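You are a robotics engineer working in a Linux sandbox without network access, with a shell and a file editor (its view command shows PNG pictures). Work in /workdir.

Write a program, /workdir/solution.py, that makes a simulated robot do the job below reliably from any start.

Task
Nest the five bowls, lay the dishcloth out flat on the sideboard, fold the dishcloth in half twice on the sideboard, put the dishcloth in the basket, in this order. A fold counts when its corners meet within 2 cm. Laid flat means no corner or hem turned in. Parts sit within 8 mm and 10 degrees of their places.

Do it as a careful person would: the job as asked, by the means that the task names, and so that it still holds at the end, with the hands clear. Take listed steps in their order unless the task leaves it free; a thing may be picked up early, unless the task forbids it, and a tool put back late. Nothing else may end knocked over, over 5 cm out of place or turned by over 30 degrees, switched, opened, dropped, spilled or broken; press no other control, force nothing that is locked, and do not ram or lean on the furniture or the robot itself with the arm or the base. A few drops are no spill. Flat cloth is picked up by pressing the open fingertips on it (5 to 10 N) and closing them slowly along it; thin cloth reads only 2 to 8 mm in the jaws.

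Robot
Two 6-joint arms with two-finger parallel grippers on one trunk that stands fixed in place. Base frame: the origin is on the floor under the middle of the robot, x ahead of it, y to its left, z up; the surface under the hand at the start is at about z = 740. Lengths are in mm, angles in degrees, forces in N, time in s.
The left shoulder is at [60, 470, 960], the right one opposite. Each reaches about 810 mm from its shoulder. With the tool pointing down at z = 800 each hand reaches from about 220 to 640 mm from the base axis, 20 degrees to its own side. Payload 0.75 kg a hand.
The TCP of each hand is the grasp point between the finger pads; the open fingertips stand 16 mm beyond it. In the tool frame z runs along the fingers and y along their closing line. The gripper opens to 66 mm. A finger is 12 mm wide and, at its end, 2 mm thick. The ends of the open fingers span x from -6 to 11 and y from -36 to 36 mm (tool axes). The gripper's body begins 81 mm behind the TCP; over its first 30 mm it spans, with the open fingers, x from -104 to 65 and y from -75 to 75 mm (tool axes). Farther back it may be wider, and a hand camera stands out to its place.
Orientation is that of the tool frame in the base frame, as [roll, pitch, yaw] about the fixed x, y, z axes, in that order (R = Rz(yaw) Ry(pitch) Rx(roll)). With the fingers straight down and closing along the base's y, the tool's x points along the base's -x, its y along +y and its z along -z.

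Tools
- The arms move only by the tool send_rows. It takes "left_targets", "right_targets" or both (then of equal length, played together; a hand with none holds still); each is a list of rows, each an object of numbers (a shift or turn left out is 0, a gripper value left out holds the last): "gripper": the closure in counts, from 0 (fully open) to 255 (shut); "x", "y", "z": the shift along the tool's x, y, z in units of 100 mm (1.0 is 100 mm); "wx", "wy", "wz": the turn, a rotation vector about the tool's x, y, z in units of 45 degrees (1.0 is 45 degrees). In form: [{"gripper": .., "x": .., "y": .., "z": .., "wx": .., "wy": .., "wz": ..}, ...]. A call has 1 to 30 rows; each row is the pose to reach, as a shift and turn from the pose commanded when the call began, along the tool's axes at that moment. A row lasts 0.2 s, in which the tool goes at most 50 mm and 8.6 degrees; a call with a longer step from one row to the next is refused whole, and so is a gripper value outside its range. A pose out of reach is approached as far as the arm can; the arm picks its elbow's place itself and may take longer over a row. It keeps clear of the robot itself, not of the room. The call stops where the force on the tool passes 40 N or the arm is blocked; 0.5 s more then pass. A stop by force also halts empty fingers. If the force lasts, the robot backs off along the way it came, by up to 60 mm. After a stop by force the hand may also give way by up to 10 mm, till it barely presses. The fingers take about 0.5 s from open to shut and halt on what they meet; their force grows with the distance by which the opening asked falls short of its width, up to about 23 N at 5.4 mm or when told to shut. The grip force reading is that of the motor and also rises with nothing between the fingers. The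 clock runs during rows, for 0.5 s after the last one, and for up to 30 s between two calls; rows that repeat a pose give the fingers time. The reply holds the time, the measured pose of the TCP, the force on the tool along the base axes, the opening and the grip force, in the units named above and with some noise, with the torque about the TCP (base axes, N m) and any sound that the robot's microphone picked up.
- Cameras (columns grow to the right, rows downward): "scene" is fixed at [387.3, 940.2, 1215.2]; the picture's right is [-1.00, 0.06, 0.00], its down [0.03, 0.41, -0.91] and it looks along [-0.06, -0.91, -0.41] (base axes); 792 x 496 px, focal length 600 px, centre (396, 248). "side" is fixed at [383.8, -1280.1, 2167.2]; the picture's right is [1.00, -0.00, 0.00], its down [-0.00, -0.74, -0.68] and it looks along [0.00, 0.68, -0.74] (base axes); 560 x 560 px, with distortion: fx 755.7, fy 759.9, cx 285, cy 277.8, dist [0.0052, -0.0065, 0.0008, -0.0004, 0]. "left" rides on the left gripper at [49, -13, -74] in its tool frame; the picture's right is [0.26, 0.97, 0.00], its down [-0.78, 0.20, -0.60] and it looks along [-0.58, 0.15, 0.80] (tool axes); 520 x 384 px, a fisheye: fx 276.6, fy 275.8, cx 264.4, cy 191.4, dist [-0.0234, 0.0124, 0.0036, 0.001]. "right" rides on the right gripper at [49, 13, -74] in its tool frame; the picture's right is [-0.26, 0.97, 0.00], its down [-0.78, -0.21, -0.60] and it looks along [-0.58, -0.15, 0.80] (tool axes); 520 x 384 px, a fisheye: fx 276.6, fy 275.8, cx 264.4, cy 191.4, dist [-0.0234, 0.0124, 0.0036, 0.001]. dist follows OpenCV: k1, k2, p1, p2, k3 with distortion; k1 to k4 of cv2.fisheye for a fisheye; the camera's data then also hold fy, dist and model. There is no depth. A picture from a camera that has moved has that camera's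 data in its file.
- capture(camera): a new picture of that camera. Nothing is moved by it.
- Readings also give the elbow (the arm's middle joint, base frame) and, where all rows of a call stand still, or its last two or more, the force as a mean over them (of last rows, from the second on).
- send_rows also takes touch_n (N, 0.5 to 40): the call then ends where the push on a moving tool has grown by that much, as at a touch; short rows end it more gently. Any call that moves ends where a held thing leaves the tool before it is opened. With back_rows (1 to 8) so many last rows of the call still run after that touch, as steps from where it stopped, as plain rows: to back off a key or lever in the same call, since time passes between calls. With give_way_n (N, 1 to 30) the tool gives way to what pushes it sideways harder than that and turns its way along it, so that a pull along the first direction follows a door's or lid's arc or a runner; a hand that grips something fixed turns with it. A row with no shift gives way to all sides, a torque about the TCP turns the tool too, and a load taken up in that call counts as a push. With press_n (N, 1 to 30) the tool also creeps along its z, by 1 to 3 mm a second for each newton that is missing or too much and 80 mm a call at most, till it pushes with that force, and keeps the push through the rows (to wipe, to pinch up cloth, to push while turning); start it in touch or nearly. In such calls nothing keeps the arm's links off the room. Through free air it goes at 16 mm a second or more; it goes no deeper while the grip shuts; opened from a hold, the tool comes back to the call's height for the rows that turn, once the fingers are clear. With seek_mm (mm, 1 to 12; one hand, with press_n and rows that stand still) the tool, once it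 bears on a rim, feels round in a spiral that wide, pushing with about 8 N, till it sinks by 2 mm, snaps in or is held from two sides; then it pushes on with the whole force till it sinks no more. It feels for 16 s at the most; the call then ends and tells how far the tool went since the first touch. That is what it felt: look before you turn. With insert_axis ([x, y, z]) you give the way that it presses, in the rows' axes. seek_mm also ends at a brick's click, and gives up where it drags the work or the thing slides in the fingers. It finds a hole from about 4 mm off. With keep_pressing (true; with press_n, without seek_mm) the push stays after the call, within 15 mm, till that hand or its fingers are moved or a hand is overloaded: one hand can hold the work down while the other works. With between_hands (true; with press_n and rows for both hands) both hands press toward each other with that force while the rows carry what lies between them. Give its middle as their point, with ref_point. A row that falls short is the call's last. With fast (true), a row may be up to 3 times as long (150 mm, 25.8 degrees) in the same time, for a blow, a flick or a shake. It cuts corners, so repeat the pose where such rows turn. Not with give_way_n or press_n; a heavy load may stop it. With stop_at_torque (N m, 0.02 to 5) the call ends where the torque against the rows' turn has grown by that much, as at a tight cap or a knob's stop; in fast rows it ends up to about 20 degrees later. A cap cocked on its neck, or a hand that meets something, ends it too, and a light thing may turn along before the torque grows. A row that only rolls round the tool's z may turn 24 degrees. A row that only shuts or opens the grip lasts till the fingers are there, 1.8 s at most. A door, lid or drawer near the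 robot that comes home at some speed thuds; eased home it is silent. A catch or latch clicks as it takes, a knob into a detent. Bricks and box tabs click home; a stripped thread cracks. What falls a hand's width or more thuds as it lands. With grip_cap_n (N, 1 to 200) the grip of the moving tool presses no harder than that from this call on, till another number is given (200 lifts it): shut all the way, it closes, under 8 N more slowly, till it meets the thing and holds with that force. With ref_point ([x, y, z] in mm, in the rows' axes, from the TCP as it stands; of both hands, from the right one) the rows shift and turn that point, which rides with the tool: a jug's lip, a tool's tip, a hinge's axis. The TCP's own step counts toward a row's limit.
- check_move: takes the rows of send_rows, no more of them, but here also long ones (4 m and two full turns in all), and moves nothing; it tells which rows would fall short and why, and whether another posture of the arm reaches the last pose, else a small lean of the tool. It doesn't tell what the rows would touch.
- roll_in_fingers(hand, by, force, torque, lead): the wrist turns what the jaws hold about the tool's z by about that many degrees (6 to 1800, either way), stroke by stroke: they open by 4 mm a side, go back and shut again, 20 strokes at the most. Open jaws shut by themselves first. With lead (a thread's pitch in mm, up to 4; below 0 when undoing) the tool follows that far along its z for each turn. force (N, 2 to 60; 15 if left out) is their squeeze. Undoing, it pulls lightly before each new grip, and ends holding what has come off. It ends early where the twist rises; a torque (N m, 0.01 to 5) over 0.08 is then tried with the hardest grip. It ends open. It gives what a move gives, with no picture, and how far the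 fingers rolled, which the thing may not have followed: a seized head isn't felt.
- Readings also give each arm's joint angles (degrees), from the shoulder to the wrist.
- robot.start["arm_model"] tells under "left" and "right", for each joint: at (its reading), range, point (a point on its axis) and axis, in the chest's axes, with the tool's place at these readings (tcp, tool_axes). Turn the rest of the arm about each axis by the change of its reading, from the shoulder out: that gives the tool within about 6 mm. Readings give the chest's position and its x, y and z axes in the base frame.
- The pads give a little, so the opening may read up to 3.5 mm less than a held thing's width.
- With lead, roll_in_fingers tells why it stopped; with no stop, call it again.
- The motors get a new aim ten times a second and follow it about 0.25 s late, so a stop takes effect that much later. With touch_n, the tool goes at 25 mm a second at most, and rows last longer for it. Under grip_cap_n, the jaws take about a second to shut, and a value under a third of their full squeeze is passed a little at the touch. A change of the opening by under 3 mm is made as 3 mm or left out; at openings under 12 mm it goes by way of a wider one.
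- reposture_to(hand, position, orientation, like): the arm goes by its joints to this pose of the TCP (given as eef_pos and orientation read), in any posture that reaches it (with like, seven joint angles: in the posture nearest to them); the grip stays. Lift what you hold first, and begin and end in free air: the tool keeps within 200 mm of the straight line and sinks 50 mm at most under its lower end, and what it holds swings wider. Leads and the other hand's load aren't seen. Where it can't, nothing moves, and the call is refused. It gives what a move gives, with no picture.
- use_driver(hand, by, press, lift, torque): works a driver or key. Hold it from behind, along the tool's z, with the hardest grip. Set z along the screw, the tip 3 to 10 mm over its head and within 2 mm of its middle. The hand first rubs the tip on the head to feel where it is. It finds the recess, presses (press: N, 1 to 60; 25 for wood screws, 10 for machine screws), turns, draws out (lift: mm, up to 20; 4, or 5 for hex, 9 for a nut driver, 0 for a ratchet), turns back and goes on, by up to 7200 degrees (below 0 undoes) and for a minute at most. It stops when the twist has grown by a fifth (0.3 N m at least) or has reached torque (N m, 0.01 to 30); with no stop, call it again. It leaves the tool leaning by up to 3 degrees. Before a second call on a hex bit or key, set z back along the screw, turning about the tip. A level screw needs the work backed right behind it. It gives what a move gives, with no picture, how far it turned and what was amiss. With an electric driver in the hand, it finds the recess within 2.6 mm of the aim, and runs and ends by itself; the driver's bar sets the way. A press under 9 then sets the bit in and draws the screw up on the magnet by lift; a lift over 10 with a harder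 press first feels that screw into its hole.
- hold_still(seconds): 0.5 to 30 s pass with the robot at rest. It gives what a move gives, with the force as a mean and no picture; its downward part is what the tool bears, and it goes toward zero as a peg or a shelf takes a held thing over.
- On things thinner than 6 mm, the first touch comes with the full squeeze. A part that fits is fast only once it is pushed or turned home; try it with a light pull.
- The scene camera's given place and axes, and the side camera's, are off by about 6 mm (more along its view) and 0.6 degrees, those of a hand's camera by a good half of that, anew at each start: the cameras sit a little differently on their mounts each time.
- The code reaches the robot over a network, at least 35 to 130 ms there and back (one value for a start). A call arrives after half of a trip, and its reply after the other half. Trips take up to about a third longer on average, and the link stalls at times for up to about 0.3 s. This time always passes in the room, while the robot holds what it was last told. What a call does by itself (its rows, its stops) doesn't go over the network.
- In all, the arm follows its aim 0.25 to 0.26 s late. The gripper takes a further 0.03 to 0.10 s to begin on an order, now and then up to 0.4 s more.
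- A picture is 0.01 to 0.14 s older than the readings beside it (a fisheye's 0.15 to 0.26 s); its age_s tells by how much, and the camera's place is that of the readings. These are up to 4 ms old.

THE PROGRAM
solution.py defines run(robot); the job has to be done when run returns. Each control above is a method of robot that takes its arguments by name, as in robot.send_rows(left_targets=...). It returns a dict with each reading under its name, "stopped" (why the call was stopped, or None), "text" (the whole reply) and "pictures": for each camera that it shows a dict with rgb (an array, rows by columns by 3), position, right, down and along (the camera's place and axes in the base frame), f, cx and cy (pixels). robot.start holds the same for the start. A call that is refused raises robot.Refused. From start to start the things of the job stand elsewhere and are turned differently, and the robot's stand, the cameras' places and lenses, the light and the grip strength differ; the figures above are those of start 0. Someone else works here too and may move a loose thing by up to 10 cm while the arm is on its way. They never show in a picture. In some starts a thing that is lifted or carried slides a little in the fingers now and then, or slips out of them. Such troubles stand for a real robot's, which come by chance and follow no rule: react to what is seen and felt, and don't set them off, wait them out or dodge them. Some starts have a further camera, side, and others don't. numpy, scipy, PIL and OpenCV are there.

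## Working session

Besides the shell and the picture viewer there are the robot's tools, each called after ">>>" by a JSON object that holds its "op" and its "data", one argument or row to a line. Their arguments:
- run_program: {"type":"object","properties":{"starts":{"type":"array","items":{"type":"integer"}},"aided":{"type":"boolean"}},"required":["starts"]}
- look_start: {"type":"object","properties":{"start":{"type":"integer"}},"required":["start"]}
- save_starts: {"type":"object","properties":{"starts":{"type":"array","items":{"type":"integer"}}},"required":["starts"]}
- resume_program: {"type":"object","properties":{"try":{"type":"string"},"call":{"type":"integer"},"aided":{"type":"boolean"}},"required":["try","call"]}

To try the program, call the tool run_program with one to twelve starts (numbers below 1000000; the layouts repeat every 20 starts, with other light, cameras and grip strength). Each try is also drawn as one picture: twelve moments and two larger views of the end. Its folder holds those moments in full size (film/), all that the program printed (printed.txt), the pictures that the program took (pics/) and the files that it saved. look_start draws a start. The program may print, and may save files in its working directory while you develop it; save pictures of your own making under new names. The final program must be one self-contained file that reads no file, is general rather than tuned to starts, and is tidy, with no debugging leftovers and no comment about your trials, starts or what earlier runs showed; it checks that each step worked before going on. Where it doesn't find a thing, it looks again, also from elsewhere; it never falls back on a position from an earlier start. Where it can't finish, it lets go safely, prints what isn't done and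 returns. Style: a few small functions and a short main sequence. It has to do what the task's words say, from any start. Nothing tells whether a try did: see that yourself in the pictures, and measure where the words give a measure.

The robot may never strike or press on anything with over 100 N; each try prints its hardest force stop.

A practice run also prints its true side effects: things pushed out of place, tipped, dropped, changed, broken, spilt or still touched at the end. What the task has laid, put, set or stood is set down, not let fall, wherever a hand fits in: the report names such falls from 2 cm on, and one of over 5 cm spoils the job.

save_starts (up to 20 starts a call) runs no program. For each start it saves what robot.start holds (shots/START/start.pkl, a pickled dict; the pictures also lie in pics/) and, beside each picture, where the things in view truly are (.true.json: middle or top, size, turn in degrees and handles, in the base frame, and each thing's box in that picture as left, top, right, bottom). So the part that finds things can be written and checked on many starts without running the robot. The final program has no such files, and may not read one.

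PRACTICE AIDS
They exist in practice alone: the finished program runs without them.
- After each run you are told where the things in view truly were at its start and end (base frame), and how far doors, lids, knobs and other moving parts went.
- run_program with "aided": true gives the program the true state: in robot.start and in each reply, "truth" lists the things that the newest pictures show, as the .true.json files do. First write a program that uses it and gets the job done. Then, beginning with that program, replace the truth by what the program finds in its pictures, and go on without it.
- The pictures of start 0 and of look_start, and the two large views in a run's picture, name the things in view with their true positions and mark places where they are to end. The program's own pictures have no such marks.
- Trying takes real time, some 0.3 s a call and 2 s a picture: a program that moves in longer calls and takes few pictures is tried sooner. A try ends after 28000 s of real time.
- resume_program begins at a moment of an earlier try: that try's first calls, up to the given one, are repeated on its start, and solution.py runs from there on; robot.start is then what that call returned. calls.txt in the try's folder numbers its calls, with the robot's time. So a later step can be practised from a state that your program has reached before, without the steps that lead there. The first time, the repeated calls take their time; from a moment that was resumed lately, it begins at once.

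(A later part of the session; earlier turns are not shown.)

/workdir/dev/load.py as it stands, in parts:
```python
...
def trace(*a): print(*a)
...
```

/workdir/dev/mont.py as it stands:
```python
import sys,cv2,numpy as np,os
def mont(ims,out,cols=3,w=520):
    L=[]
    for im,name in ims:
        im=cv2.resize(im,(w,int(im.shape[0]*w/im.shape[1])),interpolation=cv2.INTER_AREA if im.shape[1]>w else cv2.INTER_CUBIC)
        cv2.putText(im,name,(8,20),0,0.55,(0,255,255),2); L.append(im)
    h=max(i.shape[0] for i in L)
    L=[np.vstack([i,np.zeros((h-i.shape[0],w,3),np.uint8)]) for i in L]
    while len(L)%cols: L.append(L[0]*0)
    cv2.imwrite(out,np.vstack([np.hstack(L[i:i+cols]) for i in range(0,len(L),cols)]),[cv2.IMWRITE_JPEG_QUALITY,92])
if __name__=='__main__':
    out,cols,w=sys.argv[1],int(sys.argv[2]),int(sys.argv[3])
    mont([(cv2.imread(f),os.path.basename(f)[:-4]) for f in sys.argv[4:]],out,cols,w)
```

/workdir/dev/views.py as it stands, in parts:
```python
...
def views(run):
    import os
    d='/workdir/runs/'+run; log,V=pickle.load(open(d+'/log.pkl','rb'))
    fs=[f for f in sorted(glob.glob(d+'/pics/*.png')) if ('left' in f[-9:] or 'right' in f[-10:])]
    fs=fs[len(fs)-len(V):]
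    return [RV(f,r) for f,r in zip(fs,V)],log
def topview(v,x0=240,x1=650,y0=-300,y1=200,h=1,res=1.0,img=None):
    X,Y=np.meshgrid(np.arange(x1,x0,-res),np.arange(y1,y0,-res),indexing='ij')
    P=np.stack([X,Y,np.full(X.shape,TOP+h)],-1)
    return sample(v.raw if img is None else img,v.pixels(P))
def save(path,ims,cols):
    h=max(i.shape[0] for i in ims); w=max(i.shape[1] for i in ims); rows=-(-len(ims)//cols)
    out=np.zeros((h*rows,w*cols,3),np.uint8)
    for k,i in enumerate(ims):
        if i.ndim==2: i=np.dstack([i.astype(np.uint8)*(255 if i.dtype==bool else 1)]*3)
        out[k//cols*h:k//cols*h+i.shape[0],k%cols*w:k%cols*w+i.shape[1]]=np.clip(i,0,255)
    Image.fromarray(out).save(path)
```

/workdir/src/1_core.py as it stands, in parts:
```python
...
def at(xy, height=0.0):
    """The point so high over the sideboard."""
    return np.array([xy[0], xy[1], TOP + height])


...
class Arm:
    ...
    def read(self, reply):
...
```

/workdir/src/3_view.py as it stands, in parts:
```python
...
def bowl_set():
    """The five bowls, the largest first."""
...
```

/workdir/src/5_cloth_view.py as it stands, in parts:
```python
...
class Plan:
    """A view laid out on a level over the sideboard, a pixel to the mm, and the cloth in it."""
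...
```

```bash
cd /workdir && cat dev/views.py dev/t2.py dev/sum.sh dev/show.sh dev/build.sh; ls runs/069_start100 runs/069_start100/pics | head -100; grep -E "flat\?|corner|checkpoint|drawn" runs/069_start100/trace.txt | head -30 | cut -c1-200
```

```text
"""load the views of a run: views(run) -> list of View-like"""
from load import *
from PIL import Image
class RV(View):
    def __init__(s,path,rec):
        pic=json.load(open(path[:-4]+'.json')); pic=pic.get('camera_data',pic); pic['rgb']=np.array(Image.open(path).convert('RGB'))
        s.path=path; s.raw=pic['rgb']; s.rec=rec
        class A: pass
        a=A(); a.joints=rec[2]; a.width=rec[3]; a.name=rec[1]; a.side=1 if rec[1]=='left' else -1
        View.__init__(s,pic,a)
    def place(s): s.eye,s.axes,s.tool=s.rec[4:7]
def views(run):
    import os
    d='/workdir/runs/'+run; log,V=pickle.load(open(d+'/log.pkl','rb'))
    fs=[f for f in sorted(glob.glob(d+'/pics/*.png')) if ('left' in f[-9:] or 'right' in f[-10:])]
    fs=fs[len(fs)-len(V):]
    return [RV(f,r) for f,r in zip(fs,V)],log
def topview(v,x0=240,x1=650,y0=-300,y1=200,h=1,res=1.0,img=None):
    X,Y=np.meshgrid(np.arange(x1,x0,-res),np.arange(y1,y0,-res),indexing='ij')
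    P=np.stack([X,Y,np.full(X.shape,TOP+h)],-1)
    return sample(v.raw if img is None else img,v.pixels(P))
def save(path,ims,cols):
    h=max(i.shape[0] for i in ims); w=max(i.shape[1] for i in ims); rows=-(-len(ims)//cols)
    out=np.zeros((h*rows,w*cols,3),np.uint8)
    for k,i in enumerate(ims):
        if i.ndim==2: i=np.dstack([i.astype(np.uint8)*(255 if i.dtype==bool else 1)]*3)
        out[k//cols*h:k//cols*h+i.shape[0],k%cols*w:k%cols*w+i.shape[1]]=np.clip(i,0,255)
    Image.fromarray(out).save(path)
from views import *
class B: front,wall=250.7,642.6; bowls=bowl_set()
B.bowls[0].place=at((360,320))
exec(open('b3.py').read().split('def basket')[0])
for v in [recal(r) for r in ('011_start14','011_start5','011_start18')]+[views(r+'_start18')[0][-1] for r in ('066','067','068','036')]:
    t=time.time(); p=Plan(v,B,43); print(p.basket(),round(time.time()-t,2),len(p.points),p.shows(at((400,-300))),p.shows(at((400,300))))
from col import *
L,R=body.arms; body.bowls=B.bowls
print(R.ease(WATCH),body.room(WATCH),R.posture(WATCH))
cd /workdir; for d in $(ls -d runs/$1_* | sort -V); do echo "== $d"; grep -E "$2" $d/trace.txt | cut -c1-${3:-190}; done
cd /workdir; date; d=$(ls -d runs/$1_*|head -1); cat $d/trace.txt | cut -c1-260; rm -f v/a.jpg v/b.jpg
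python3 dev/crop.py v/b.jpg 4 200 130 320 270 1.3 $d/pics/*scene.png; python3 dev/mont.py v/c.jpg 4 416 $(ls $d/pics/*.png | grep -v scene | tail -${2:-4})
python3 -c "
import cv2,numpy as np
a,b=cv2.imread('v/b.jpg'),cv2.imread('v/c.jpg'); w=max(a.shape[1],b.shape[1])
cv2.imwrite('v/a.jpg',np.vstack([np.pad(i,((0,0),(0,w-i.shape[1]),(0,0))) for i in (a,b)]))"
#!/bin/sh
cd /workdir; cat src/[1-8]_*.py dev/hook.py dev/$1 > solution.py; python3 -m py_compile solution.py; python3 -m pyflakes solution.py 2>/dev/null | grep -v "imported but\|redefinition"; date
runs/069_start100:
calls.txt
cmd.pkl
film
film.png
log.pkl
pics
printed.txt
slid.pkl
solution.py
trace.txt

runs/069_start100/pics:
000_left.json
000_left.png
000_right.json
000_right.png
000_scene.json
000_scene.png
000_side.json
000_side.png
005_right.json
005_right.png
007_right.json
007_right.png
010_right.json
010_right.png
012_right.json
012_right.png
014_right.json
014_right.png
017_right.json
017_right.png
019_right.json
019_right.png
022_right.json
022_right.png
026_left.json
026_left.png
028_left.json
028_left.png
031_left.json
031_left.png
033_left.json
033_left.png
036_left.json
036_left.png
038_left.json
038_left.png
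041_left.json
041_left.png
043_left.json
043_left.png
048_left.json
048_left.png
064_right.json
064_right.png
065_left.json
065_left.png
076_left.json
076_left.png
080_left.json
080_left.png
088_right.json
088_right.png
089_left.json
089_left.png
100_left.json
100_left.png
106_left.json
106_left.png
119_right.json
119_right.png
120_left.json
120_left.png
131_left.json
131_left.png
137_left.json
137_left.png
148_right.json
148_right.png
149_left.json
149_left.png
158_left.json
158_left.png
161_left.json
161_left.png
167_left.json
167_left.png
169_right.json
169_right.png
171_right.json
171_right.png
183_left.json
183_left.png
195_left.json
195_left.png
197_left.json
197_left.png
208_left.json
196 #140 checkpoint slid | [[337, 77, 741], [332, -116, 741], [520, -131, 751], [513, 60, 741]] top 788 open 0.40
203 #144 corner -45 [ 524. -128.] [ 525. -128.] True err2 [5, 3]
214 #151 drawn (2,) | [[337, 77, 741], [350, -147, 741], [554, -180, 741], [515, 68, 741]] top 787 open 0.53
219 #154 corner 45 [510.  44.] [515.  72.] True err3 [0, 4]
234 #163 drawn (3,) | [[280, 152, 743], [350, -147, 741], [559, -177, 741], [556, 182, 741]] top 770 open 0.86
236 #165 corner 135 [337.  86.] [278. 159.] True err0 [-2, 7]
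238 #167 corner 135 [278. 159.] [279. 157.] True err0 [-1, 5]
250 #175 drawn (0,) | [[278, 181, 744], [352, -151, 741], [558, -173, 741], [557, 186, 741]] top 763 open 0.91
253 #177 corner 45 [560. 185.] [557. 190.] True err3 [0, 4]
255 #179 corner -135 [ 333. -116.] [ 350. -148.] True err1 [-2, 3]
269 #187 drawn (3, 1) | [[281, 174, 743], [292, -161, 741], [491, -183, 741], [552, 161, 741]] top 759 open 0.84
272 #189 corner -45 [ 560. -175.] [ 492. -177.] True err2 [1, 6]
275 #191 corner 135 [280. 185.] [280. 179.] True err0 [-1, 5]
289 #200 drawn (2, 0) | [[280, 179, 744], [285, -176, 741], [559, -177, 741], [553, 171, 741]] top 752 open 0.97
292 #202 corner 45 [560. 185.] [553. 175.] True err3 [0, 4]
295 #204 corner -135 [ 280. -175.] [ 285. -174.] True err1 [0, 2]
312 #216 drawn (3, 1) | [[282, 181, 744], [279, -175, 741], [556, -178, 741], [556, 179, 741]] top 745 open 1.00
315 #218 corner 135 [280. 185.] [281. 185.] True err0 [-1, 4]
318 #220 corner -135 [ 280. -175.] [ 279. -174.] True err1 [0, 1]
320 #222 corner -45 [ 560. -175.] [ 556. -172.] True err2 [0, 6]
323 #224 corner 45 [560. 185.] [556. 184.] True err3 [0, 5]
323 #224 flat? [359. 277. 357. 275.] [451. 453.] 0.662 | [[282, 181, 744], [279, -175, 741], [556, -178, 741], [556, 179, 741]] top 745 open 1.00
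335 #232 drawn (2, 0) | [[282, 181, 743], [284, -178, 741], [561, -178, 741], [556, 179, 741]] top 747 open 1.00
338 #234 corner 135 [280. 185.] [281. 186.] True err0 [-1, 5]
341 #236 corner -135 [ 279. -174.] [ 283. -176.] True err1 [-1, 2]
344 #238 corner -45 [ 560. -175.] [ 561. -172.] True err2 [0, 6]
346 #240 corner 45 [556. 184.] [556. 184.] True err3 [0, 5]
346 #240 flat? [362. 278. 357. 275.] [455. 452.] 0.589 | [[282, 181, 743], [284, -178, 741], [561, -178, 741], [556, 179, 741]] top 747 open 1.00
364 #252 drawn (3, 1) | [[283, 182, 743], [282, -176, 741], [559, -178, 741], [559, 180, 741]] top 744 open 1.00
366 #254 corner 135 [281. 186.] [282. 187.] True err0 [-1, 5]
```

```bash
cd /workdir/dev && cat load.py && cat > t3.py <<'E'
from views import *
import sys
class B: front,wall=250.7,642.6; bowls=bowl_set()
B.bowls[0].place=at((360,420))
ims=[]
for r in sys.argv[1:]:
    V,log=views(r)
    for v in V[-4:]:
        p=Plan(v,B); im=topview(v,240,650,-250,250).copy()
        m=p.cloth[40:450,310:810][::-1,::-1]; s=p.seen[40:450,310:810][::-1,::-1]
        im[~s]//=3
        c,_=cv2.findContours(m.astype(np.uint8),cv2.RETR_LIST,cv2.CHAIN_APPROX_NONE); cv2.drawContours(im,c,-1,(0,255,0),1)
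        ims.append(im)
save('../v/a.jpg',ims,4)
E
python3 t3.py 069_start100 069_start101 069_start102
```

```text
import glob,pickle,json,sys,time
for f in sorted(glob.glob('/workdir/src/[1-6]_*.py')): exec(compile(open(f).read(),f,'exec'))
np.set_printoptions(linewidth=200,suppress=True)
from geo import truth,start
from mont import mont
def trace(*a): print(*a)
class Fake:
    def __init__(s,st): s.start=st
```

View /workdir/v/a.jpg

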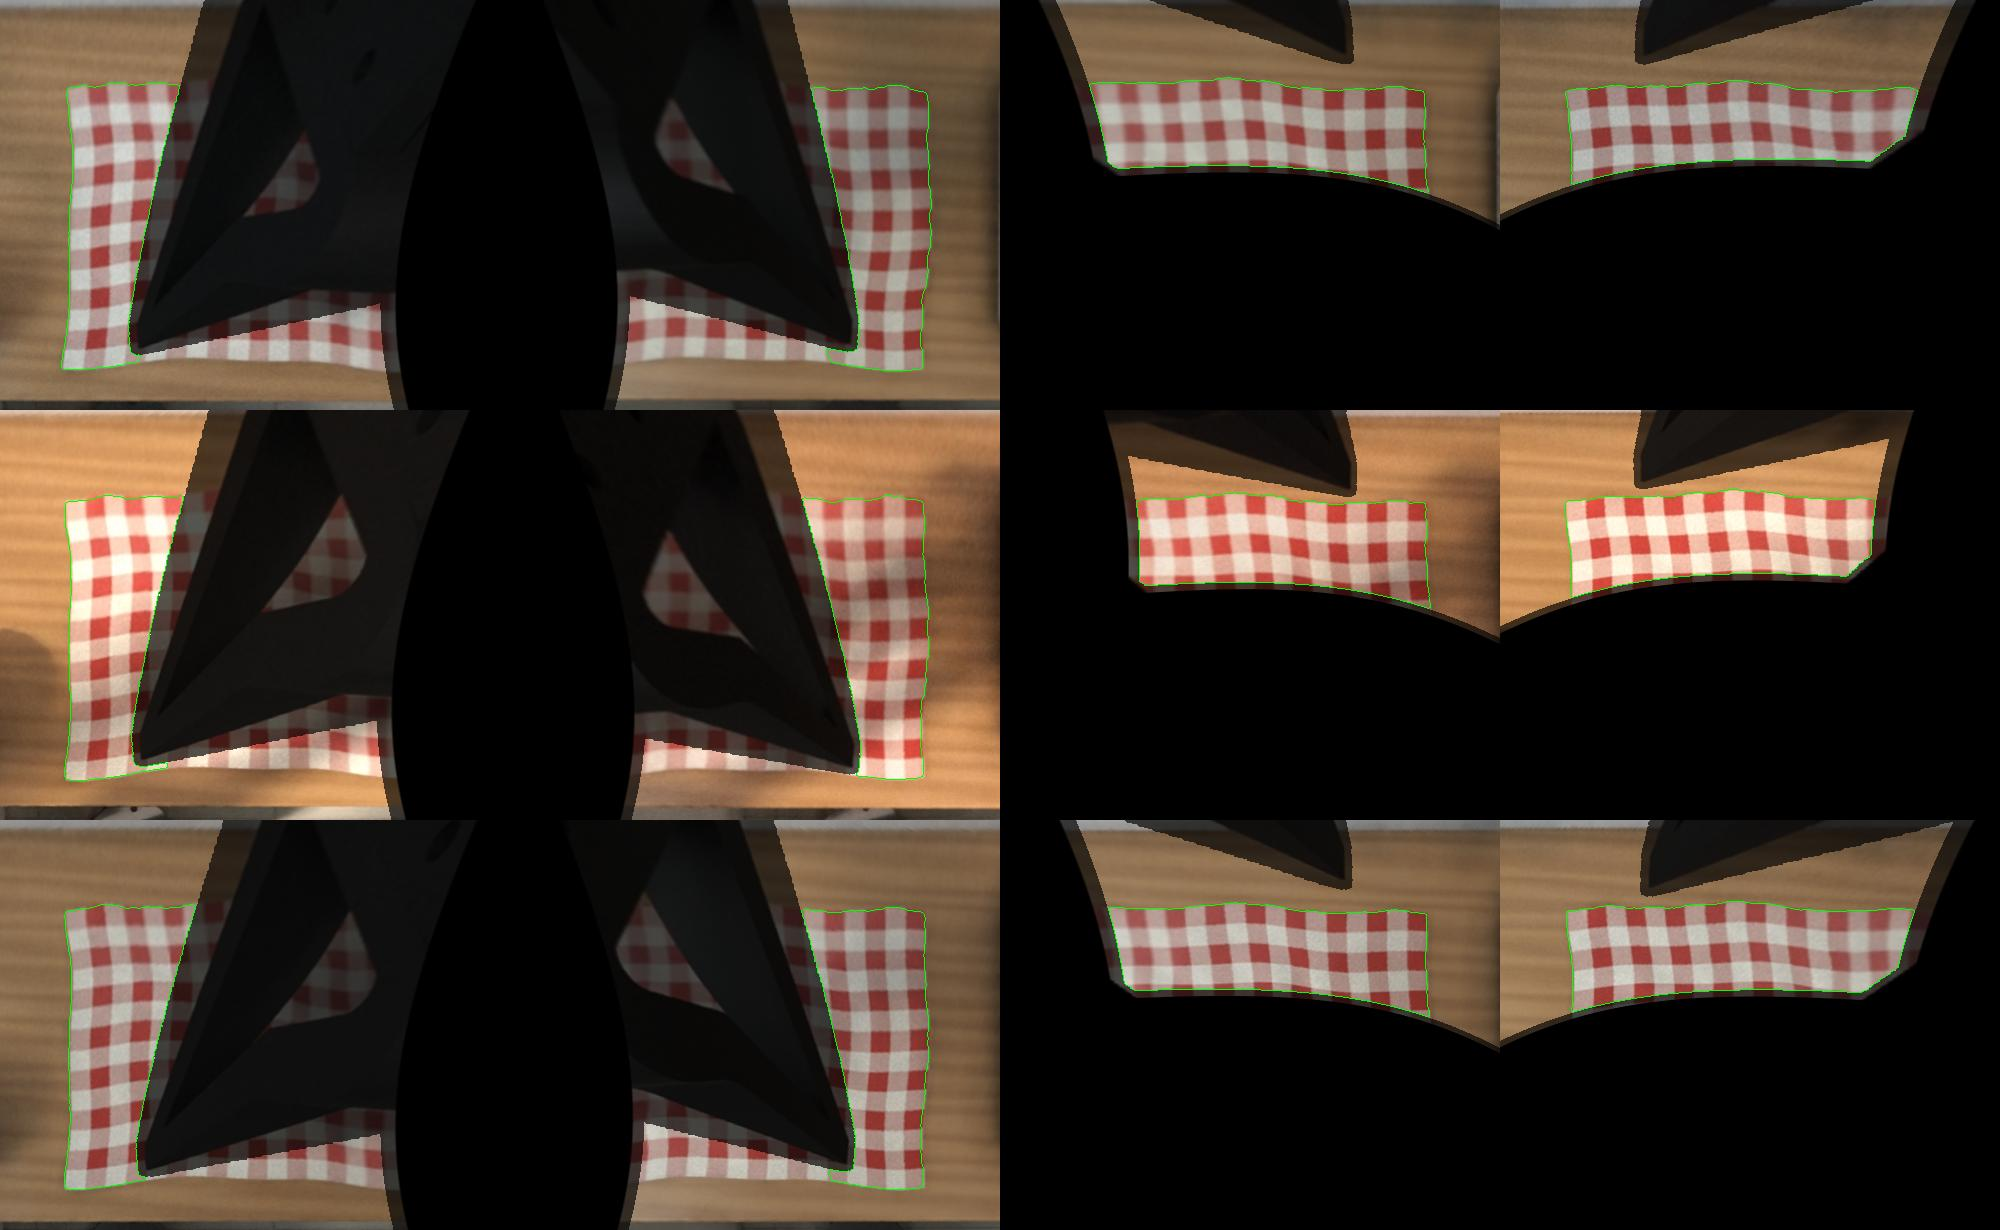

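```bash
cd /workdir/dev && cat > t3.py <<'E'
from views import *
import sys
class B: front,wall=250.7,642.6; bowls=bowl_set()
B.bowls[0].place=at((360,420))
ims=[]
for r in sys.argv[1:]:
    V,log=views(r)
    c=pickle.load(open('../runs/'+r+'/slid.pkl','rb'))['call']
    v=[v for v in V if v.rec[0]>c][0]
    p=Plan(v,B); im=topview(v,240,650,-250,250).copy()
    m=p.cloth[40:450,310:810][::-1,::-1]; s=p.seen[40:450,310:810][::-1,::-1]
    im[~s]//=3
    c,_=cv2.findContours(m.astype(np.uint8),cv2.RETR_LIST,cv2.CHAIN_APPROX_NONE); cv2.drawContours(im,c,-1,(0,255,0),1)
    ims+= [im,v.raw]; print(v.eye.round(),v.axes[:,2].round(2))
save('../v/a.jpg',ims,4)
E
python3 t3.py 069_start100 069_start101
```

```text
[ 291.  -21. 1079.] [ 0.58 -0.15 -0.8 ]
[ 291.  -22. 1079.] [ 0.58 -0.15 -0.8 ]
```

View /workdir/v/a.jpg

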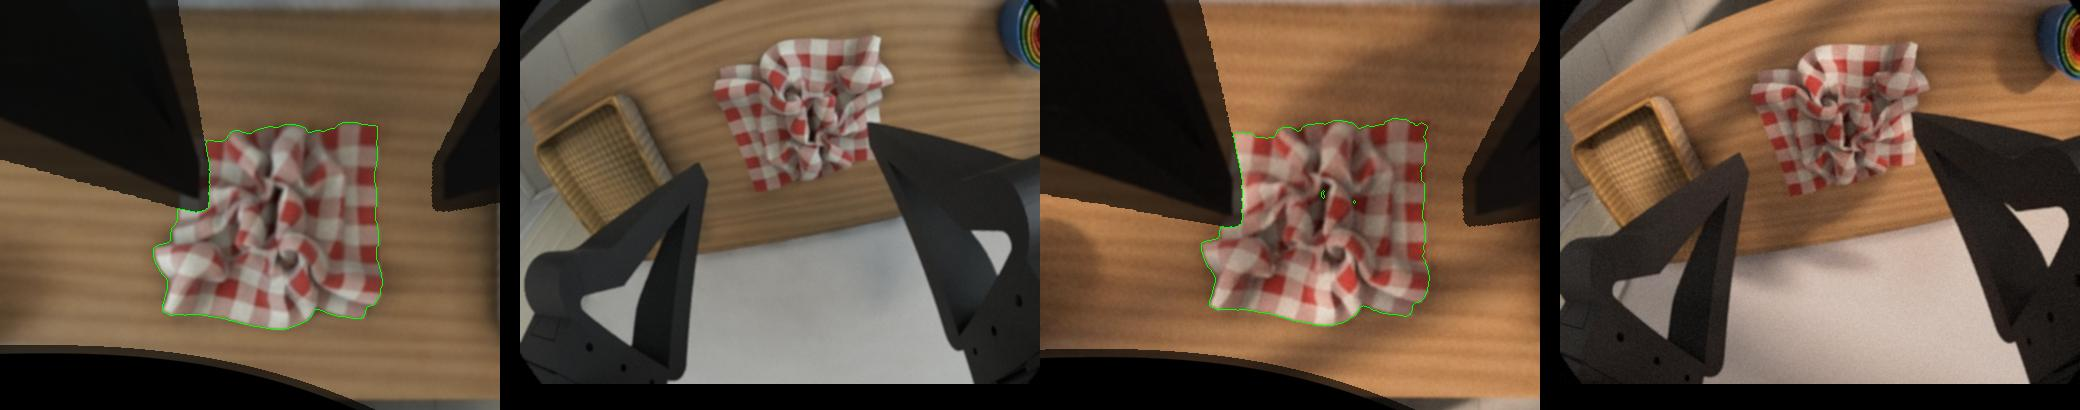

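```bash
cd /workdir/dev && cat > bo.py <<'E'
import pickle,sys,glob,numpy as np,re
names=['blue','green','yellow','orange','red']
for d in sorted(glob.glob('../runs/%s_*'%sys.argv[1])):
    log,V=pickle.load(open(d+'/log.pkl','rb'))
    tr=open(d+'/trace.txt').read().split('\n')
    marks=[int(l.split()[1][1:]) for l in tr if ' nested red' in l or 'checkpoint slid' in l]
    def st(c):
        out={}
        for n,k,r in log[:c]:
            for t in r.get('truth',[]) or []:
                for b in names:
                    if b in t['name'] and 'bowl' in t['name']: out[b]=np.array(t.get('middle',t.get('center',t.get('position'))))
        return out
    s=''
    for c in marks:
        o=st(c); s+=' | '+' '.join('%3d,%3d'%tuple(np.round(o[b]-o['blue'])[:2]) for b in names[1:])+' y=%d'%o['blue'][1]
    seen=' '.join(re.sub(r'\s+',' ',l.split('[')[1])[:10] for l in tr if ' nested ' in l)
    print(d[-3:],s,'||',seen)
E
python3 - <<'E'
import pickle
log,V=pickle.load(open('/workdir/runs/069_start100/log.pkl','rb'))
print([r['truth'] for n,k,r in log if r.get('truth')][25][:3])
E
python3 bo.py 069
```

```text
[{'name': 'blue prep bowl', 'centre': [337.0, 271.0, 765.0], 'size': [112.0, 110.0, 50.0], 'yaw': -92.0, 'tilt': 0, 'foot_top_z': [740.0, 790.0]}, {'name': 'green prep bowl', 'centre': [542.0, 370.0, 763.0], 'size': [96.0, 95.0, 47.0], 'yaw': -90.0, 'tilt': 0, 'foot_top_z': [740.0, 787.0]}, {'name': 'yellow prep bowl', 'centre': [436.0, 351.0, 761.0], 'size': [81.0, 80.0, 43.0], 'yaw': -90.0, 'tilt': 0, 'foot_top_z': [740.0, 783.0]}]Traceback (most recent call last):
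  File "/workdir/dev/bo.py", line 16, in <module>
    o=st(c); s+=' | '+' '.join('%3d,%3d'%tuple(np.round(o[b]-o['blue'])[:2]) for b in names[1:])+' y=%d'%o['blue'][1]
                      ~~~~~~~~^^^^^^^^^^^^^^^^^^^^^^^^^^^^^^^^^^^^^^^^^^^^^^^^^^^^^^^^^^^^^^^^^^
  File "/workdir/dev/bo.py", line 16, in <genexpr>
    o=st(c); s+=' | '+' '.join('%3d,%3d'%tuple(np.round(o[b]-o['blue'])[:2]) for b in names[1:])+' y=%d'%o['blue'][1]
                                                        ~~~~^~~~~~~~~~
TypeError: unsupported operand type(s) for -: 'NoneType' and 'NoneType'
```

```bash
cd /workdir/dev && sed -i "s/np.array(t.get('middle',t.get('center',t.get('position'))))/np.array(t['centre']+[t['tilt']])/; s/'%3d,%3d'%tuple(np.round(o\[b\]-o\['blue'\])\[:2\])/'%2d,%2d t%d'%(*np.round(o[b]-o['blue'])[:2],o[b][3])/" bo.py && python3 bo.py 069; python3 - <<'E'
import pickle
log,V=pickle.load(open('/workdir/runs/069_start100/log.pkl','rb'))
for t in [r['truth'] for n,k,r in log[:140] if r.get('truth')][-1]: print(t)
E
cat /workdir/start0/pics/000_scene.true.json 2>/dev/null | head -50; ls /workdir/start0/pics
```

```text
100  |  3, 3 t0  5, 6 t0  4, 6 t0  2, 4 t0 y=268 |  3, 3 t0  6, 6 t0  4, 6 t0  2, 4 t0 y=317 || -0.8 1. 3. -1.8 3.7 7  0.1 0.5 1 -0.7 1.6 1
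101  |  0, 4 t0  1, 6 t0  0, 3 t0  1, 0 t0 y=221 |  0, 3 t0  1, 5 t0  0, 3 t0  1, 0 t0 y=320 || 1.1 1.2 3. -0.8 2.9 7 -0.1 2.8 1  0.3 1. 15
102  |  1, 2 t0  2, 5 t0  1, 6 t0 -1, 2 t0 y=317 |  1, 2 t0  2, 5 t0  1, 6 t0 -1, 2 t0 y=317 || -0.4 -0.6  -1.2 -1. 7 -1.2 0. 11  0. -0.3 1
103  |  1, 3 t0  1, 6 t0 -1, 7 t0 -1, 4 t0 y=286 |  1, 3 t0  1, 6 t0 -1, 7 t0 -1, 4 t0 y=318 || -0.4 0.8 3 -2.6 2.8 7 -4.2 2.7 1 -2.8 1.3 1
104  |  2, 1 t0  1, 3 t0 -2, 0 t0  1, 2 t0 y=195 |  2, 1 t0  1, 3 t0 -2, 0 t0  1, 2 t0 y=318 || 0.3 1.1 3. -0.4 1.9 7 -1.2 0.4 1 -1.1 0.7 1
105  |  2, 3 t0  2, 7 t0  1, 5 t0 -2, 2 t0 y=219 |  2, 2 t0  2, 6 t0  1, 4 t0 -2, 1 t0 y=318 || 2. 0. 3.9] 0.7 0. 7.8  0.7 2.1 1 -2. 1.3 15
106  |  2, 3 t0  3, 5 t0  1, 4 t0  3,-1 t0 y=320 |  2, 3 t0  3, 5 t0  1, 4 t0  3,-1 t0 y=320 ||  0.7 -1.4  -1.1 -1.2  -0.9 2.7 1  1.2 0.2 1
107  | -2, 1 t0 -2,-2 t0 -3,-5 t0 -1,-1 t0 y=274 | -1, 1 t0 -2,-2 t0 -2,-4 t0 -1, 0 t0 y=319 || 0.8 0.2 3. -0.3 1.1 7  1.2 0.2 1 -1.7 0.5 1
108  |  3, 2 t0  3, 5 t0  2, 7 t0  0, 4 t0 y=204 |  2, 2 t0  2, 6 t0  1, 7 t0 -1, 4 t0 y=320 || -0.1 1.1 3 -1. 1.5 7. -2.7 1.5 1 -2.5 2.8 1
109  | -1,-1 t0 -2, 1 t0 -2, 5 t0 -1, 2 t0 y=276 | -1,-1 t0 -2, 1 t0 -2, 5 t0 -1, 2 t0 y=318 || 0.4 0.8 3. -5.2 -0.2  -5.6 1.4 1 -2.9 0.2 1
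110  |  0, 3 t0 -1, 3 t0 -2,-1 t0  2, 1 t0 y=262 |  0, 3 t0 -2, 3 t0 -3, 0 t0  1, 1 t0 y=318 || -3. 3.5 3. -1.7 3.9 7  0.8 3.6 1  0. 1.2 15
111  |  0, 4 t0  1, 5 t0 -1, 3 t0 -5, 1 t0 y=243 |  0, 4 t0  1, 5 t0 -1, 3 t0 -4, 1 t0 y=318 || -0.5 1.4 3 1.3 2.9 7. -3. 0.5 11 -4.7 -1. 1
{'name': 'blue prep bowl', 'centre': [335.0, 317.0, 765.0], 'size': [112.0, 110.0, 50.0], 'yaw': -93.0, 'tilt': 0, 'foot_top_z': [740.0, 790.0]}
{'name': 'green prep bowl', 'centre': [338.0, 320.0, 767.0], 'size': [96.0, 95.0, 47.0], 'yaw': -79.0, 'tilt': 0, 'foot_top_z': [744.0, 791.0]}
{'name': 'yellow prep bowl', 'centre': [341.0, 323.0, 769.0], 'size': [81.0, 80.0, 43.0], 'yaw': -92.0, 'tilt': 0, 'foot_top_z': [748.0, 791.0]}
{'name': 'orange prep bowl', 'centre': [339.0, 323.0, 771.0], 'size': [65.0, 64.0, 39.0], 'yaw': -170.0, 'tilt': 0, 'foot_top_z': [752.0, 791.0]}
{'name': 'red prep bowl', 'centre': [337.0, 321.0, 773.0], 'size': [50.0, 49.0, 35.0], 'yaw': -136.0, 'tilt': 0, 'foot_top_z': [756.0, 791.0]}
{'name': 'dishcloth', 'centre': [417.0, -28.0, 753.0], 'corners': [[337.0, 77.0, 741.0], [332.0, -116.0, 741.0], [520.0, -131.0, 751.0], [513.0, 60.0, 741.0]], 'top_z': 788.0, 'own_corners': [[337.0, 77.0, 741.0], [332.0, -116.0, 741.0], [520.0, -131.0, 751.0], [513.0, 60.0, 741.0]], 'lies_open': 0.4}
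{'name': 'sideboard', 'top': [448.0, -30.0, 740.0], 'size': [928.0, 384.0], 'yaw': 90.0}
{'name': 'cloth basket', 'top': [440.0, -355.0, 744.0], 'size': [204.0, 254.0], 'yaw': -90.0}
{'name': 'basket', 'centre': [440.0, -355.0, 762.0], 'size': [220.0, 270.0, 45.0], 'yaw': -90.0, 'tilt': 0, 'foot_top_z': [740.0, 785.0]}
000_left.json
000_left.png
000_right.json
000_right.png
000_scene.json
000_scene.png
000_side.json
000_side.png
```

```bash
cd /workdir/dev && cat > bo2.py <<'E'
import pickle,sys,glob,numpy as np,re
np.set_printoptions(linewidth=200,suppress=True)
names=['blue','green','yellow','orange','red']
for d in sorted(glob.glob('../runs/%s_*'%sys.argv[1])):
    log,V=pickle.load(open(d+'/log.pkl','rb'))
    tr=open(d+'/trace.txt').read().split('\n')
    cur={}; S=[]
    for n,k,r in log:
        for t in r.get('truth',[]) or []:
            if 'bowl' in t['name']: cur[t['name'].split()[0]]=np.array(t['centre'][:2]+[t['foot_top_z'][0]-740,t['tilt']])
        S.append(dict(cur))
    print(d[-3:])
    for l in tr:
        if ' held ' in l:
            c=int(l.split()[1][1:]); b=l.split()[3]
            if b not in sys.argv[2:]: continue
            e=c
            while log[e][0]!='capture': e+=1
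            seq=[];
            for i in range(c-1,e):
                o=S[i][b]; x='%d,%d,%d/%d'%(*(o-S[i]['blue'])[:2],o[2],o[3])
                if not seq or seq[-1]!=x: seq.append(x)
            r=log[c+1][2]; tcp=np.array(r['left_eef_pos']); side=np.degrees(np.arctan2(*(tcp[:2]-S[c+1]['blue'][:2])[::-1]))
            print('  ',b,'side %4d yaw %4d'%(side,(r['left_orientation'][2])%360-180),re.sub(r'\s+',' ',l.split(b)[1]),' '.join(seq))
E
python3 bo2.py 069 green yellow
```

```text
100
   green side -127 yaw  -24  [ 0.3 -0. 0.2 -1.5 3.9 -0.5] 105 0.83 -2,2,60/2 -1,-1,56/4 -1,0,21/4 0,0,20/4 -1,2,4/4 2,4,4/0
   yellow side  -93 yaw    4  [-0.5 0.2 -1.4 -1.3 -4.6 0.6] 86 0.66 1,2,61/2 -1,2,58/4 -1,3,26/4 -1,4,24/4 0,5,8/4 1,5,8/2 1,6,8/0
101
   green side -117 yaw  -31  [-0.3 -0.1 0.4 -1. 3.1 0.5] 95 0.95 1,2,60/2 1,1,59/2 1,0,23/3 1,0,7/3 3,1,4/0
   yellow side  -78 yaw   -1  [-0.1 0.2 -1.4 -1.4 -3.5 0.1] 98 0.78 1,1,61/2 0,1,58/3 1,1,27/3 1,1,10/3 0,3,7/2 0,3,8/0
102
   green side   72 yaw  -14  [ 0.4 0.3 -3.6 1.5 0.2 0.8] 96 0.79 -1,1,65/2 0,-1,60/1 -1,0,25/0 -1,0,24/0 -1,-2,8/0 -1,-3,4/0
   yellow side  -89 yaw    0  [-1. 0.3 -3.4 -1.8 -8.6 1.3] 92 0.6 0,-3,64/1 -4,-4,53/8 -5,-3,21/8 -5,-3,6/8 -2,1,8/0 -2,2,8/0
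103
   green side -102 yaw  -15  [-0.5 -0.1 -1.4 -2.4 3.2 1. ] 126 0.78 -1,0,64/1 0,-1,59/3 -1,1,22/4 -1,1,21/3 -1,1,23/3 0,0,6/3 2,4,4/0
   yellow side  -83 yaw   -1  [-0.8 0.1 -0.9 -0.6 -1.8 1.1] 90 0.6 2,4,62/1 -1,4,62/1 0,4,30/1 0,4,29/1 0,4,13/1 0,5,8/0 -1,6,8/0
104
   green side -128 yaw  -50  [-0.4 -0. -2.9 -1.9 2.7 0.7] 97 0.79 -1,-1,65/1 -1,0,59/2 -1,0,22/3 -1,1,22/3 0,1,23/3 -1,1,23/3 0,1,7/3 2,2,4/0
   yellow side  -84 yaw   -5  [-0.5 -0. 0.2 -1.3 6.7 1. ] 90 0.8 0,2,58/4 0,2,59/3 1,1,28/3 1,1,27/3 1,1,11/3 2,2,8/0 2,3,8/0
105
   green side -111 yaw  -28  [ 0.7 -0.4 -0.6 -1. 1.2 -1.3] 100 0.91 0,1,62/2 1,1,62/1 2,1,27/2 2,2,27/1 0,1,24/1 1,0,24/1 1,1,24/1 1,0,8/1 3,2,4/0
   yellow side  -79 yaw    1  [-0.5 -0.1 0.5 -1. -0.1 0.7] 97 0.84 2,0,62/1 3,0,31/0 2,0,31/0 2,1,30/0 3,1,14/1 2,1,8/0 2,2,8/0
106
   green side -115 yaw  -32  [ 0. 0. -2.3 -3.1 3.4 0. ] 106 0.75 -2,1,66/2 -1,1,59/4 -1,4,22/4 -1,5,22/4 -1,0,23/4 0,-2,8/4 4,2,4/0 4,3,4/0
   yellow side  -73 yaw   -1  [ -1.7 0.5 -5.7 -3.5 -17.7 2. ] 114 0.22 2,6,59/2 -7,7,43/18 -7,6,11/18 -9,4,9/18 -7,5,9/18 -7,5,3/17 2,5,6/8 2,3,8/0
107
   green side -114 yaw  -32  [ 0.2 -0.3 -1.1 -1.2 1.3 -0.4] 89 0.92 0,2,61/1 1,1,60/1 0,2,23/1 1,2,24/1 2,-1,25/1 3,-1,25/1 3,2,26/1 2,0,25/1 1,0,7/1 2,1,4/1 2,2,4/0
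   yellow side   74 yaw  -18  [-0.9 -0.2 0.4 1.6 0.9 -1.4] 156 0.62 0,2,63/2 0,3,64/1 -1,4,29/1 -2,3,29/1 0,2,31/1 1,3,31/1 -1,4,30/1 1,4,13/1 -1,1,8/0 -1,0,8/0
108
   green side -113 yaw  -29  [ 0. -0.3 -1.9 -0.8 1.2 0. ] 73 0.9 2,0,63/2 2,-1,62/1 2,-1,28/0 2,-1,27/0 2,0,24/1 2,1,7/1 3,3,4/0
   yellow side  -77 yaw    1  [ 0.2 0.1 0.1 -1.3 -1.2 -0.4] 100 0.77 2,1,61/1 2,2,61/1 2,2,31/1 2,2,30/1 2,2,14/1 2,3,8/0 2,4,8/0
109
   green side -119 yaw  -29  [-0.5 -0. 0.4 -1.2 3.9 1. ] 108 0.75 0,0,61/1 0,-1,57/3 0,-1,22/4 1,0,21/4 1,0,4/4 3,1,4/0 3,2,4/0
   yellow side  -85 yaw    0  [ -1. 0.6 -5.6 -3.1 -14. 1.2] 105 0.37 0,0,63/1 -4,0,50/14 -4,1,18/14 -5,1,17/15 -6,1,15/14 -6,0,5/13 -4,2,7/5 -4,2,8/0
110
   green side -100 yaw  -13  [ 0.4 0.1 -1.2 -2.3 -1.7 -0.7] 103 0.58 -1,1,62/2 -1,2,59/2 -1,2,22/2 -2,1,22/2 -2,1,7/2 -3,4,4/0 -2,3,4/0
   yellow side  -87 yaw    1  [ -0.8 0.4 -4.3 -2.4 -13. 0.9] 113 0.54 0,0,61/1 -6,2,48/12 -6,2,17/13 -5,2,6/12 0,5,7/5 0,3,8/0
111
   green side  -83 yaw    0  [ 0.5 -0.2 -1.8 -1.2 -0.3 -1. ] 65 0.98 0,1,62/2 1,0,60/1 1,1,24/1 0,1,24/1 0,1,8/1 1,2,4/2 0,4,4/0
   yellow side -103 yaw  -15  [-0.7 -0.1 -0.6 -0.5 2.6 1.1] 91 0.84 1,2,61/1 0,3,59/2 -1,3,28/2 -1,3,27/2 1,1,28/3 0,3,28/3 0,3,27/3 1,2,12/2 2,4,8/0 2,5,8/0
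```

```bash
cd /workdir/dev && cat > bo3.py <<'E'
import pickle,sys,glob,numpy as np,re
np.set_printoptions(linewidth=200,suppress=True)
names=['blue','green','yellow','orange','red']
R={b:[] for b in names}
for d in sorted(glob.glob('../runs/%s_*'%sys.argv[1])):
    log,V=pickle.load(open(d+'/log.pkl','rb'))
    tr=open(d+'/trace.txt').read().split('\n')
    cur={}; S=[]
    for n,k,r in log:
        for t in r.get('truth',[]) or []:
            if 'bowl' in t['name']: cur[t['name'].split()[0]]=np.array(t['centre'][:2]+[t['foot_top_z'][0]-740,t['tilt']])
        S.append(dict(cur))
    for l in tr:
        if ' held ' in l:
            c=int(l.split()[1][1:]); b=l.split()[3]; h=names[names.index(b)-1]
            e=c
            while log[e][2].get('left_width',0)<5: e+=1
            r=log[e-1][2]; out=np.array(r['left_eef_pos'])[:2]-S[e-1][b][:2]; out/=np.linalg.norm(out)
            f=lambda v:float(v[:2]@out)
            R[b].append([S[c-1][b][3],S[c-1][b][2]-62,f(S[c-1][b]-S[c-1][h]),f(S[e-1][b]-S[e-1][h]),S[e-1][b][2]-4*names.index(b),f(S[e-1][h]-S[c-1][h]),f(S[e][b]-S[e-1][b]),f(S[e][h]-S[e-1][h]),f(S[e+1][b]-S[e][b]),f(S[e+1][h]-S[e][h]),f(S[e+1][b]-S[e+1][h]),log[e][2]['left_width']])
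print('tilt dz offcarry offlow zlow hostmoved | open: bowl host | leave: bowl host | final width  (+ = toward the hand)')
for b in names[1:]: print(b,np.mean(R[b],0).round(1),'\n   sd',np.std(R[b],0).round(1),'maxtilt',np.max(R[b],0)[0])
E
python3 bo3.py 069; grep -B3 -A6 MISHAP ../runs/069_start103/trace.txt | cut -c1-200
```

```text
52 #35 [[-1.1, -0.1, -0.2, 2.1, 1.8, -1.8], [-0.3, -0.2, 0.3, 1.0, -0.1, 1.3]] 249.6 640.9 {'w1': 41, 'f1': 9, 'half1': 0}
68 #40 pick green [555.7 377.1 740. ] [0.6 0.3 0. ] (225, -1, 0)
75 #45 !! send_rows stopped in row 5 (left hand): the held thing left the tool; the commanded pose is now the measured one
75 #45 MISHAP the fingers lost their hold
80 #49 NOT NESTED green [0.  0.  3.9]
80 #49 watch [ 0.1 -1.5  0. ]
81 #51 NOT NESTED green [0.  0.  3.9]
81 #51 watch [-0.1 -1.4  0. ]
87 #56 pick green [528.5 346.5 740. ] [1.8 1.5 0. ] (240, -1, 0)
97 #64 watch [0. 0. 0.]Traceback (most recent call last):
  File "/workdir/dev/bo3.py", line 15, in <module>
    c=int(l.split()[1][1:]); b=l.split()[3]; h=names[names.index(b)-1]
                                                     ~~~~~~~~~~~^^^
ValueError: 'send_rows' is not in list
```

```bash
cd /workdir/dev && sed -i "s/if ' held ' in l:/if ' held ' in l and '!!' not in l:/" bo3.py bo2.py && python3 bo3.py 069; python3 - <<'E'
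import pickle
log,V=pickle.load(open('/workdir/runs/069_start103/log.pkl','rb'))
for i in range(37,50):
    n,k,r=log[i]; g=[t for t in r.get('truth',[]) if 'green' in t['name']]
    print(i+1,n,r['t'],r.get('left_eef_pos'),r.get('left_width'),g and (g[0]['centre'],g[0]['tilt']))
E
```

```text
tilt dz offcarry offlow zlow hostmoved | open: bowl host | leave: bowl host | final width  (+ = toward the hand)
green [ 1.7  0.6 -0.5 -0.6  2.8  0.1 -0.3  2.2 -0.5 -0.2 -3.4  8. ] 
   sd [0.5 1.9 1.  0.9 1.4 0.3 1.  1.6 0.5 0.6 0.7 0.4] maxtilt 2.0
yellow [ 1.6 -0.7  0.6 -0.4  1.6  0.4 -0.4  2.7 -0.4 -0.1 -3.8  8. ] 
   sd [0.9 1.6 1.7 1.4 3.7 1.  1.5 1.4 0.9 0.8 0.5 0.4] maxtilt 4.0
orange [ 1.7  0.2 -0.4 -0.5  3.2  0.7 -1.5  2.   0.4  0.2 -3.8  7.6] 
   sd [0.6 1.6 1.3 1.2 2.9 1.4 1.2 1.5 1.2 1.  0.8 0.2] maxtilt 3.0
red [ 2.2 -0.6  0.4 -0.4  3.4  1.  -1.2  1.4  0.2  0.6 -3.5  7.8] 
   sd [0.7 1.8 1.6 1.  1.6 1.  0.9 1.  0.7 0.7 0.9 0.3] maxtilt 4.0
38 send_rows 66.6 [530.9, 332.5, 824.5] 65.9 ([557.0, 373.0, 763.0], 0)
39 send_rows 67.6 [528.3, 333.8, 822.8] 65.9 ([557.0, 373.0, 763.0], 0)Traceback (most recent call last):
  File "<stdin>", line 5, in <module>
KeyError: 't'
```

```bash
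cd /workdir/dev && python3 - <<'E'
import pickle
log,V=pickle.load(open('/workdir/runs/069_start103/log.pkl','rb'))
for i in range(40,50):
    n,k,r=log[i]; g=[t for t in r.get('truth',[]) if 'green' in t['name']]
    print(i+1,n,r.get('t'),r.get('left_eef_pos'),r.get('left_width'),g and (g[0]['centre'],g[0]['tilt']))
E
cd ..; sh dev/sum.sh 069 'MOVED|left the tool' 150 | grep -v "^==" | head -20
```

```text
41 send_rows 68.7 [528.2, 333.9, 822.9] 22.0 ([557.0, 373.0, 763.0], 0)
42 send_rows 70.1 [528.3, 333.0, 793.1] 22.0 ([557.0, 373.0, 763.0], 0)
43 send_rows 71.1 [528.5, 334.1, 790.3] 22.0 ([557.0, 373.0, 763.0], 0)
44 send_rows 72.7 [530.1, 333.2, 790.5] 3.2 ([560.0, 374.0, 764.0], 1)
45 send_rows 75.0 [528.2, 335.6, 849.2] 0.0 ([530.0, 343.0, 763.0], 0)
46 send_rows 76.0 [528.2, 335.6, 849.2] 0.0 ([530.0, 343.0, 763.0], 0)
47 send_rows 77.2 [528.1, 335.7, 849.1] 65.9 ([530.0, 343.0, 763.0], 0)
48 send_rows 79.8 [349.6, 288.3, 890.3] 65.9 ([530.0, 343.0, 763.0], 0)
49 capture None None None ([530.0, 343.0, 763.0], 0)
50 send_rows 81.4 [345.3, 283.9, 948.5] 65.9 ([530.0, 343.0, 763.0], 0)
93 #61 MOVED yellow [388. 352. 740.] [388. 352. 740.]
75 #45 !! send_rows stopped in row 5 (left hand): the held thing left the tool; the commanded pose is now the measured one
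67 #40 MOVED green [563. 357. 740.] [572. 279. 740.]
69 #41 MOVED green [555. 352. 740.] [457. 366. 740.]
```

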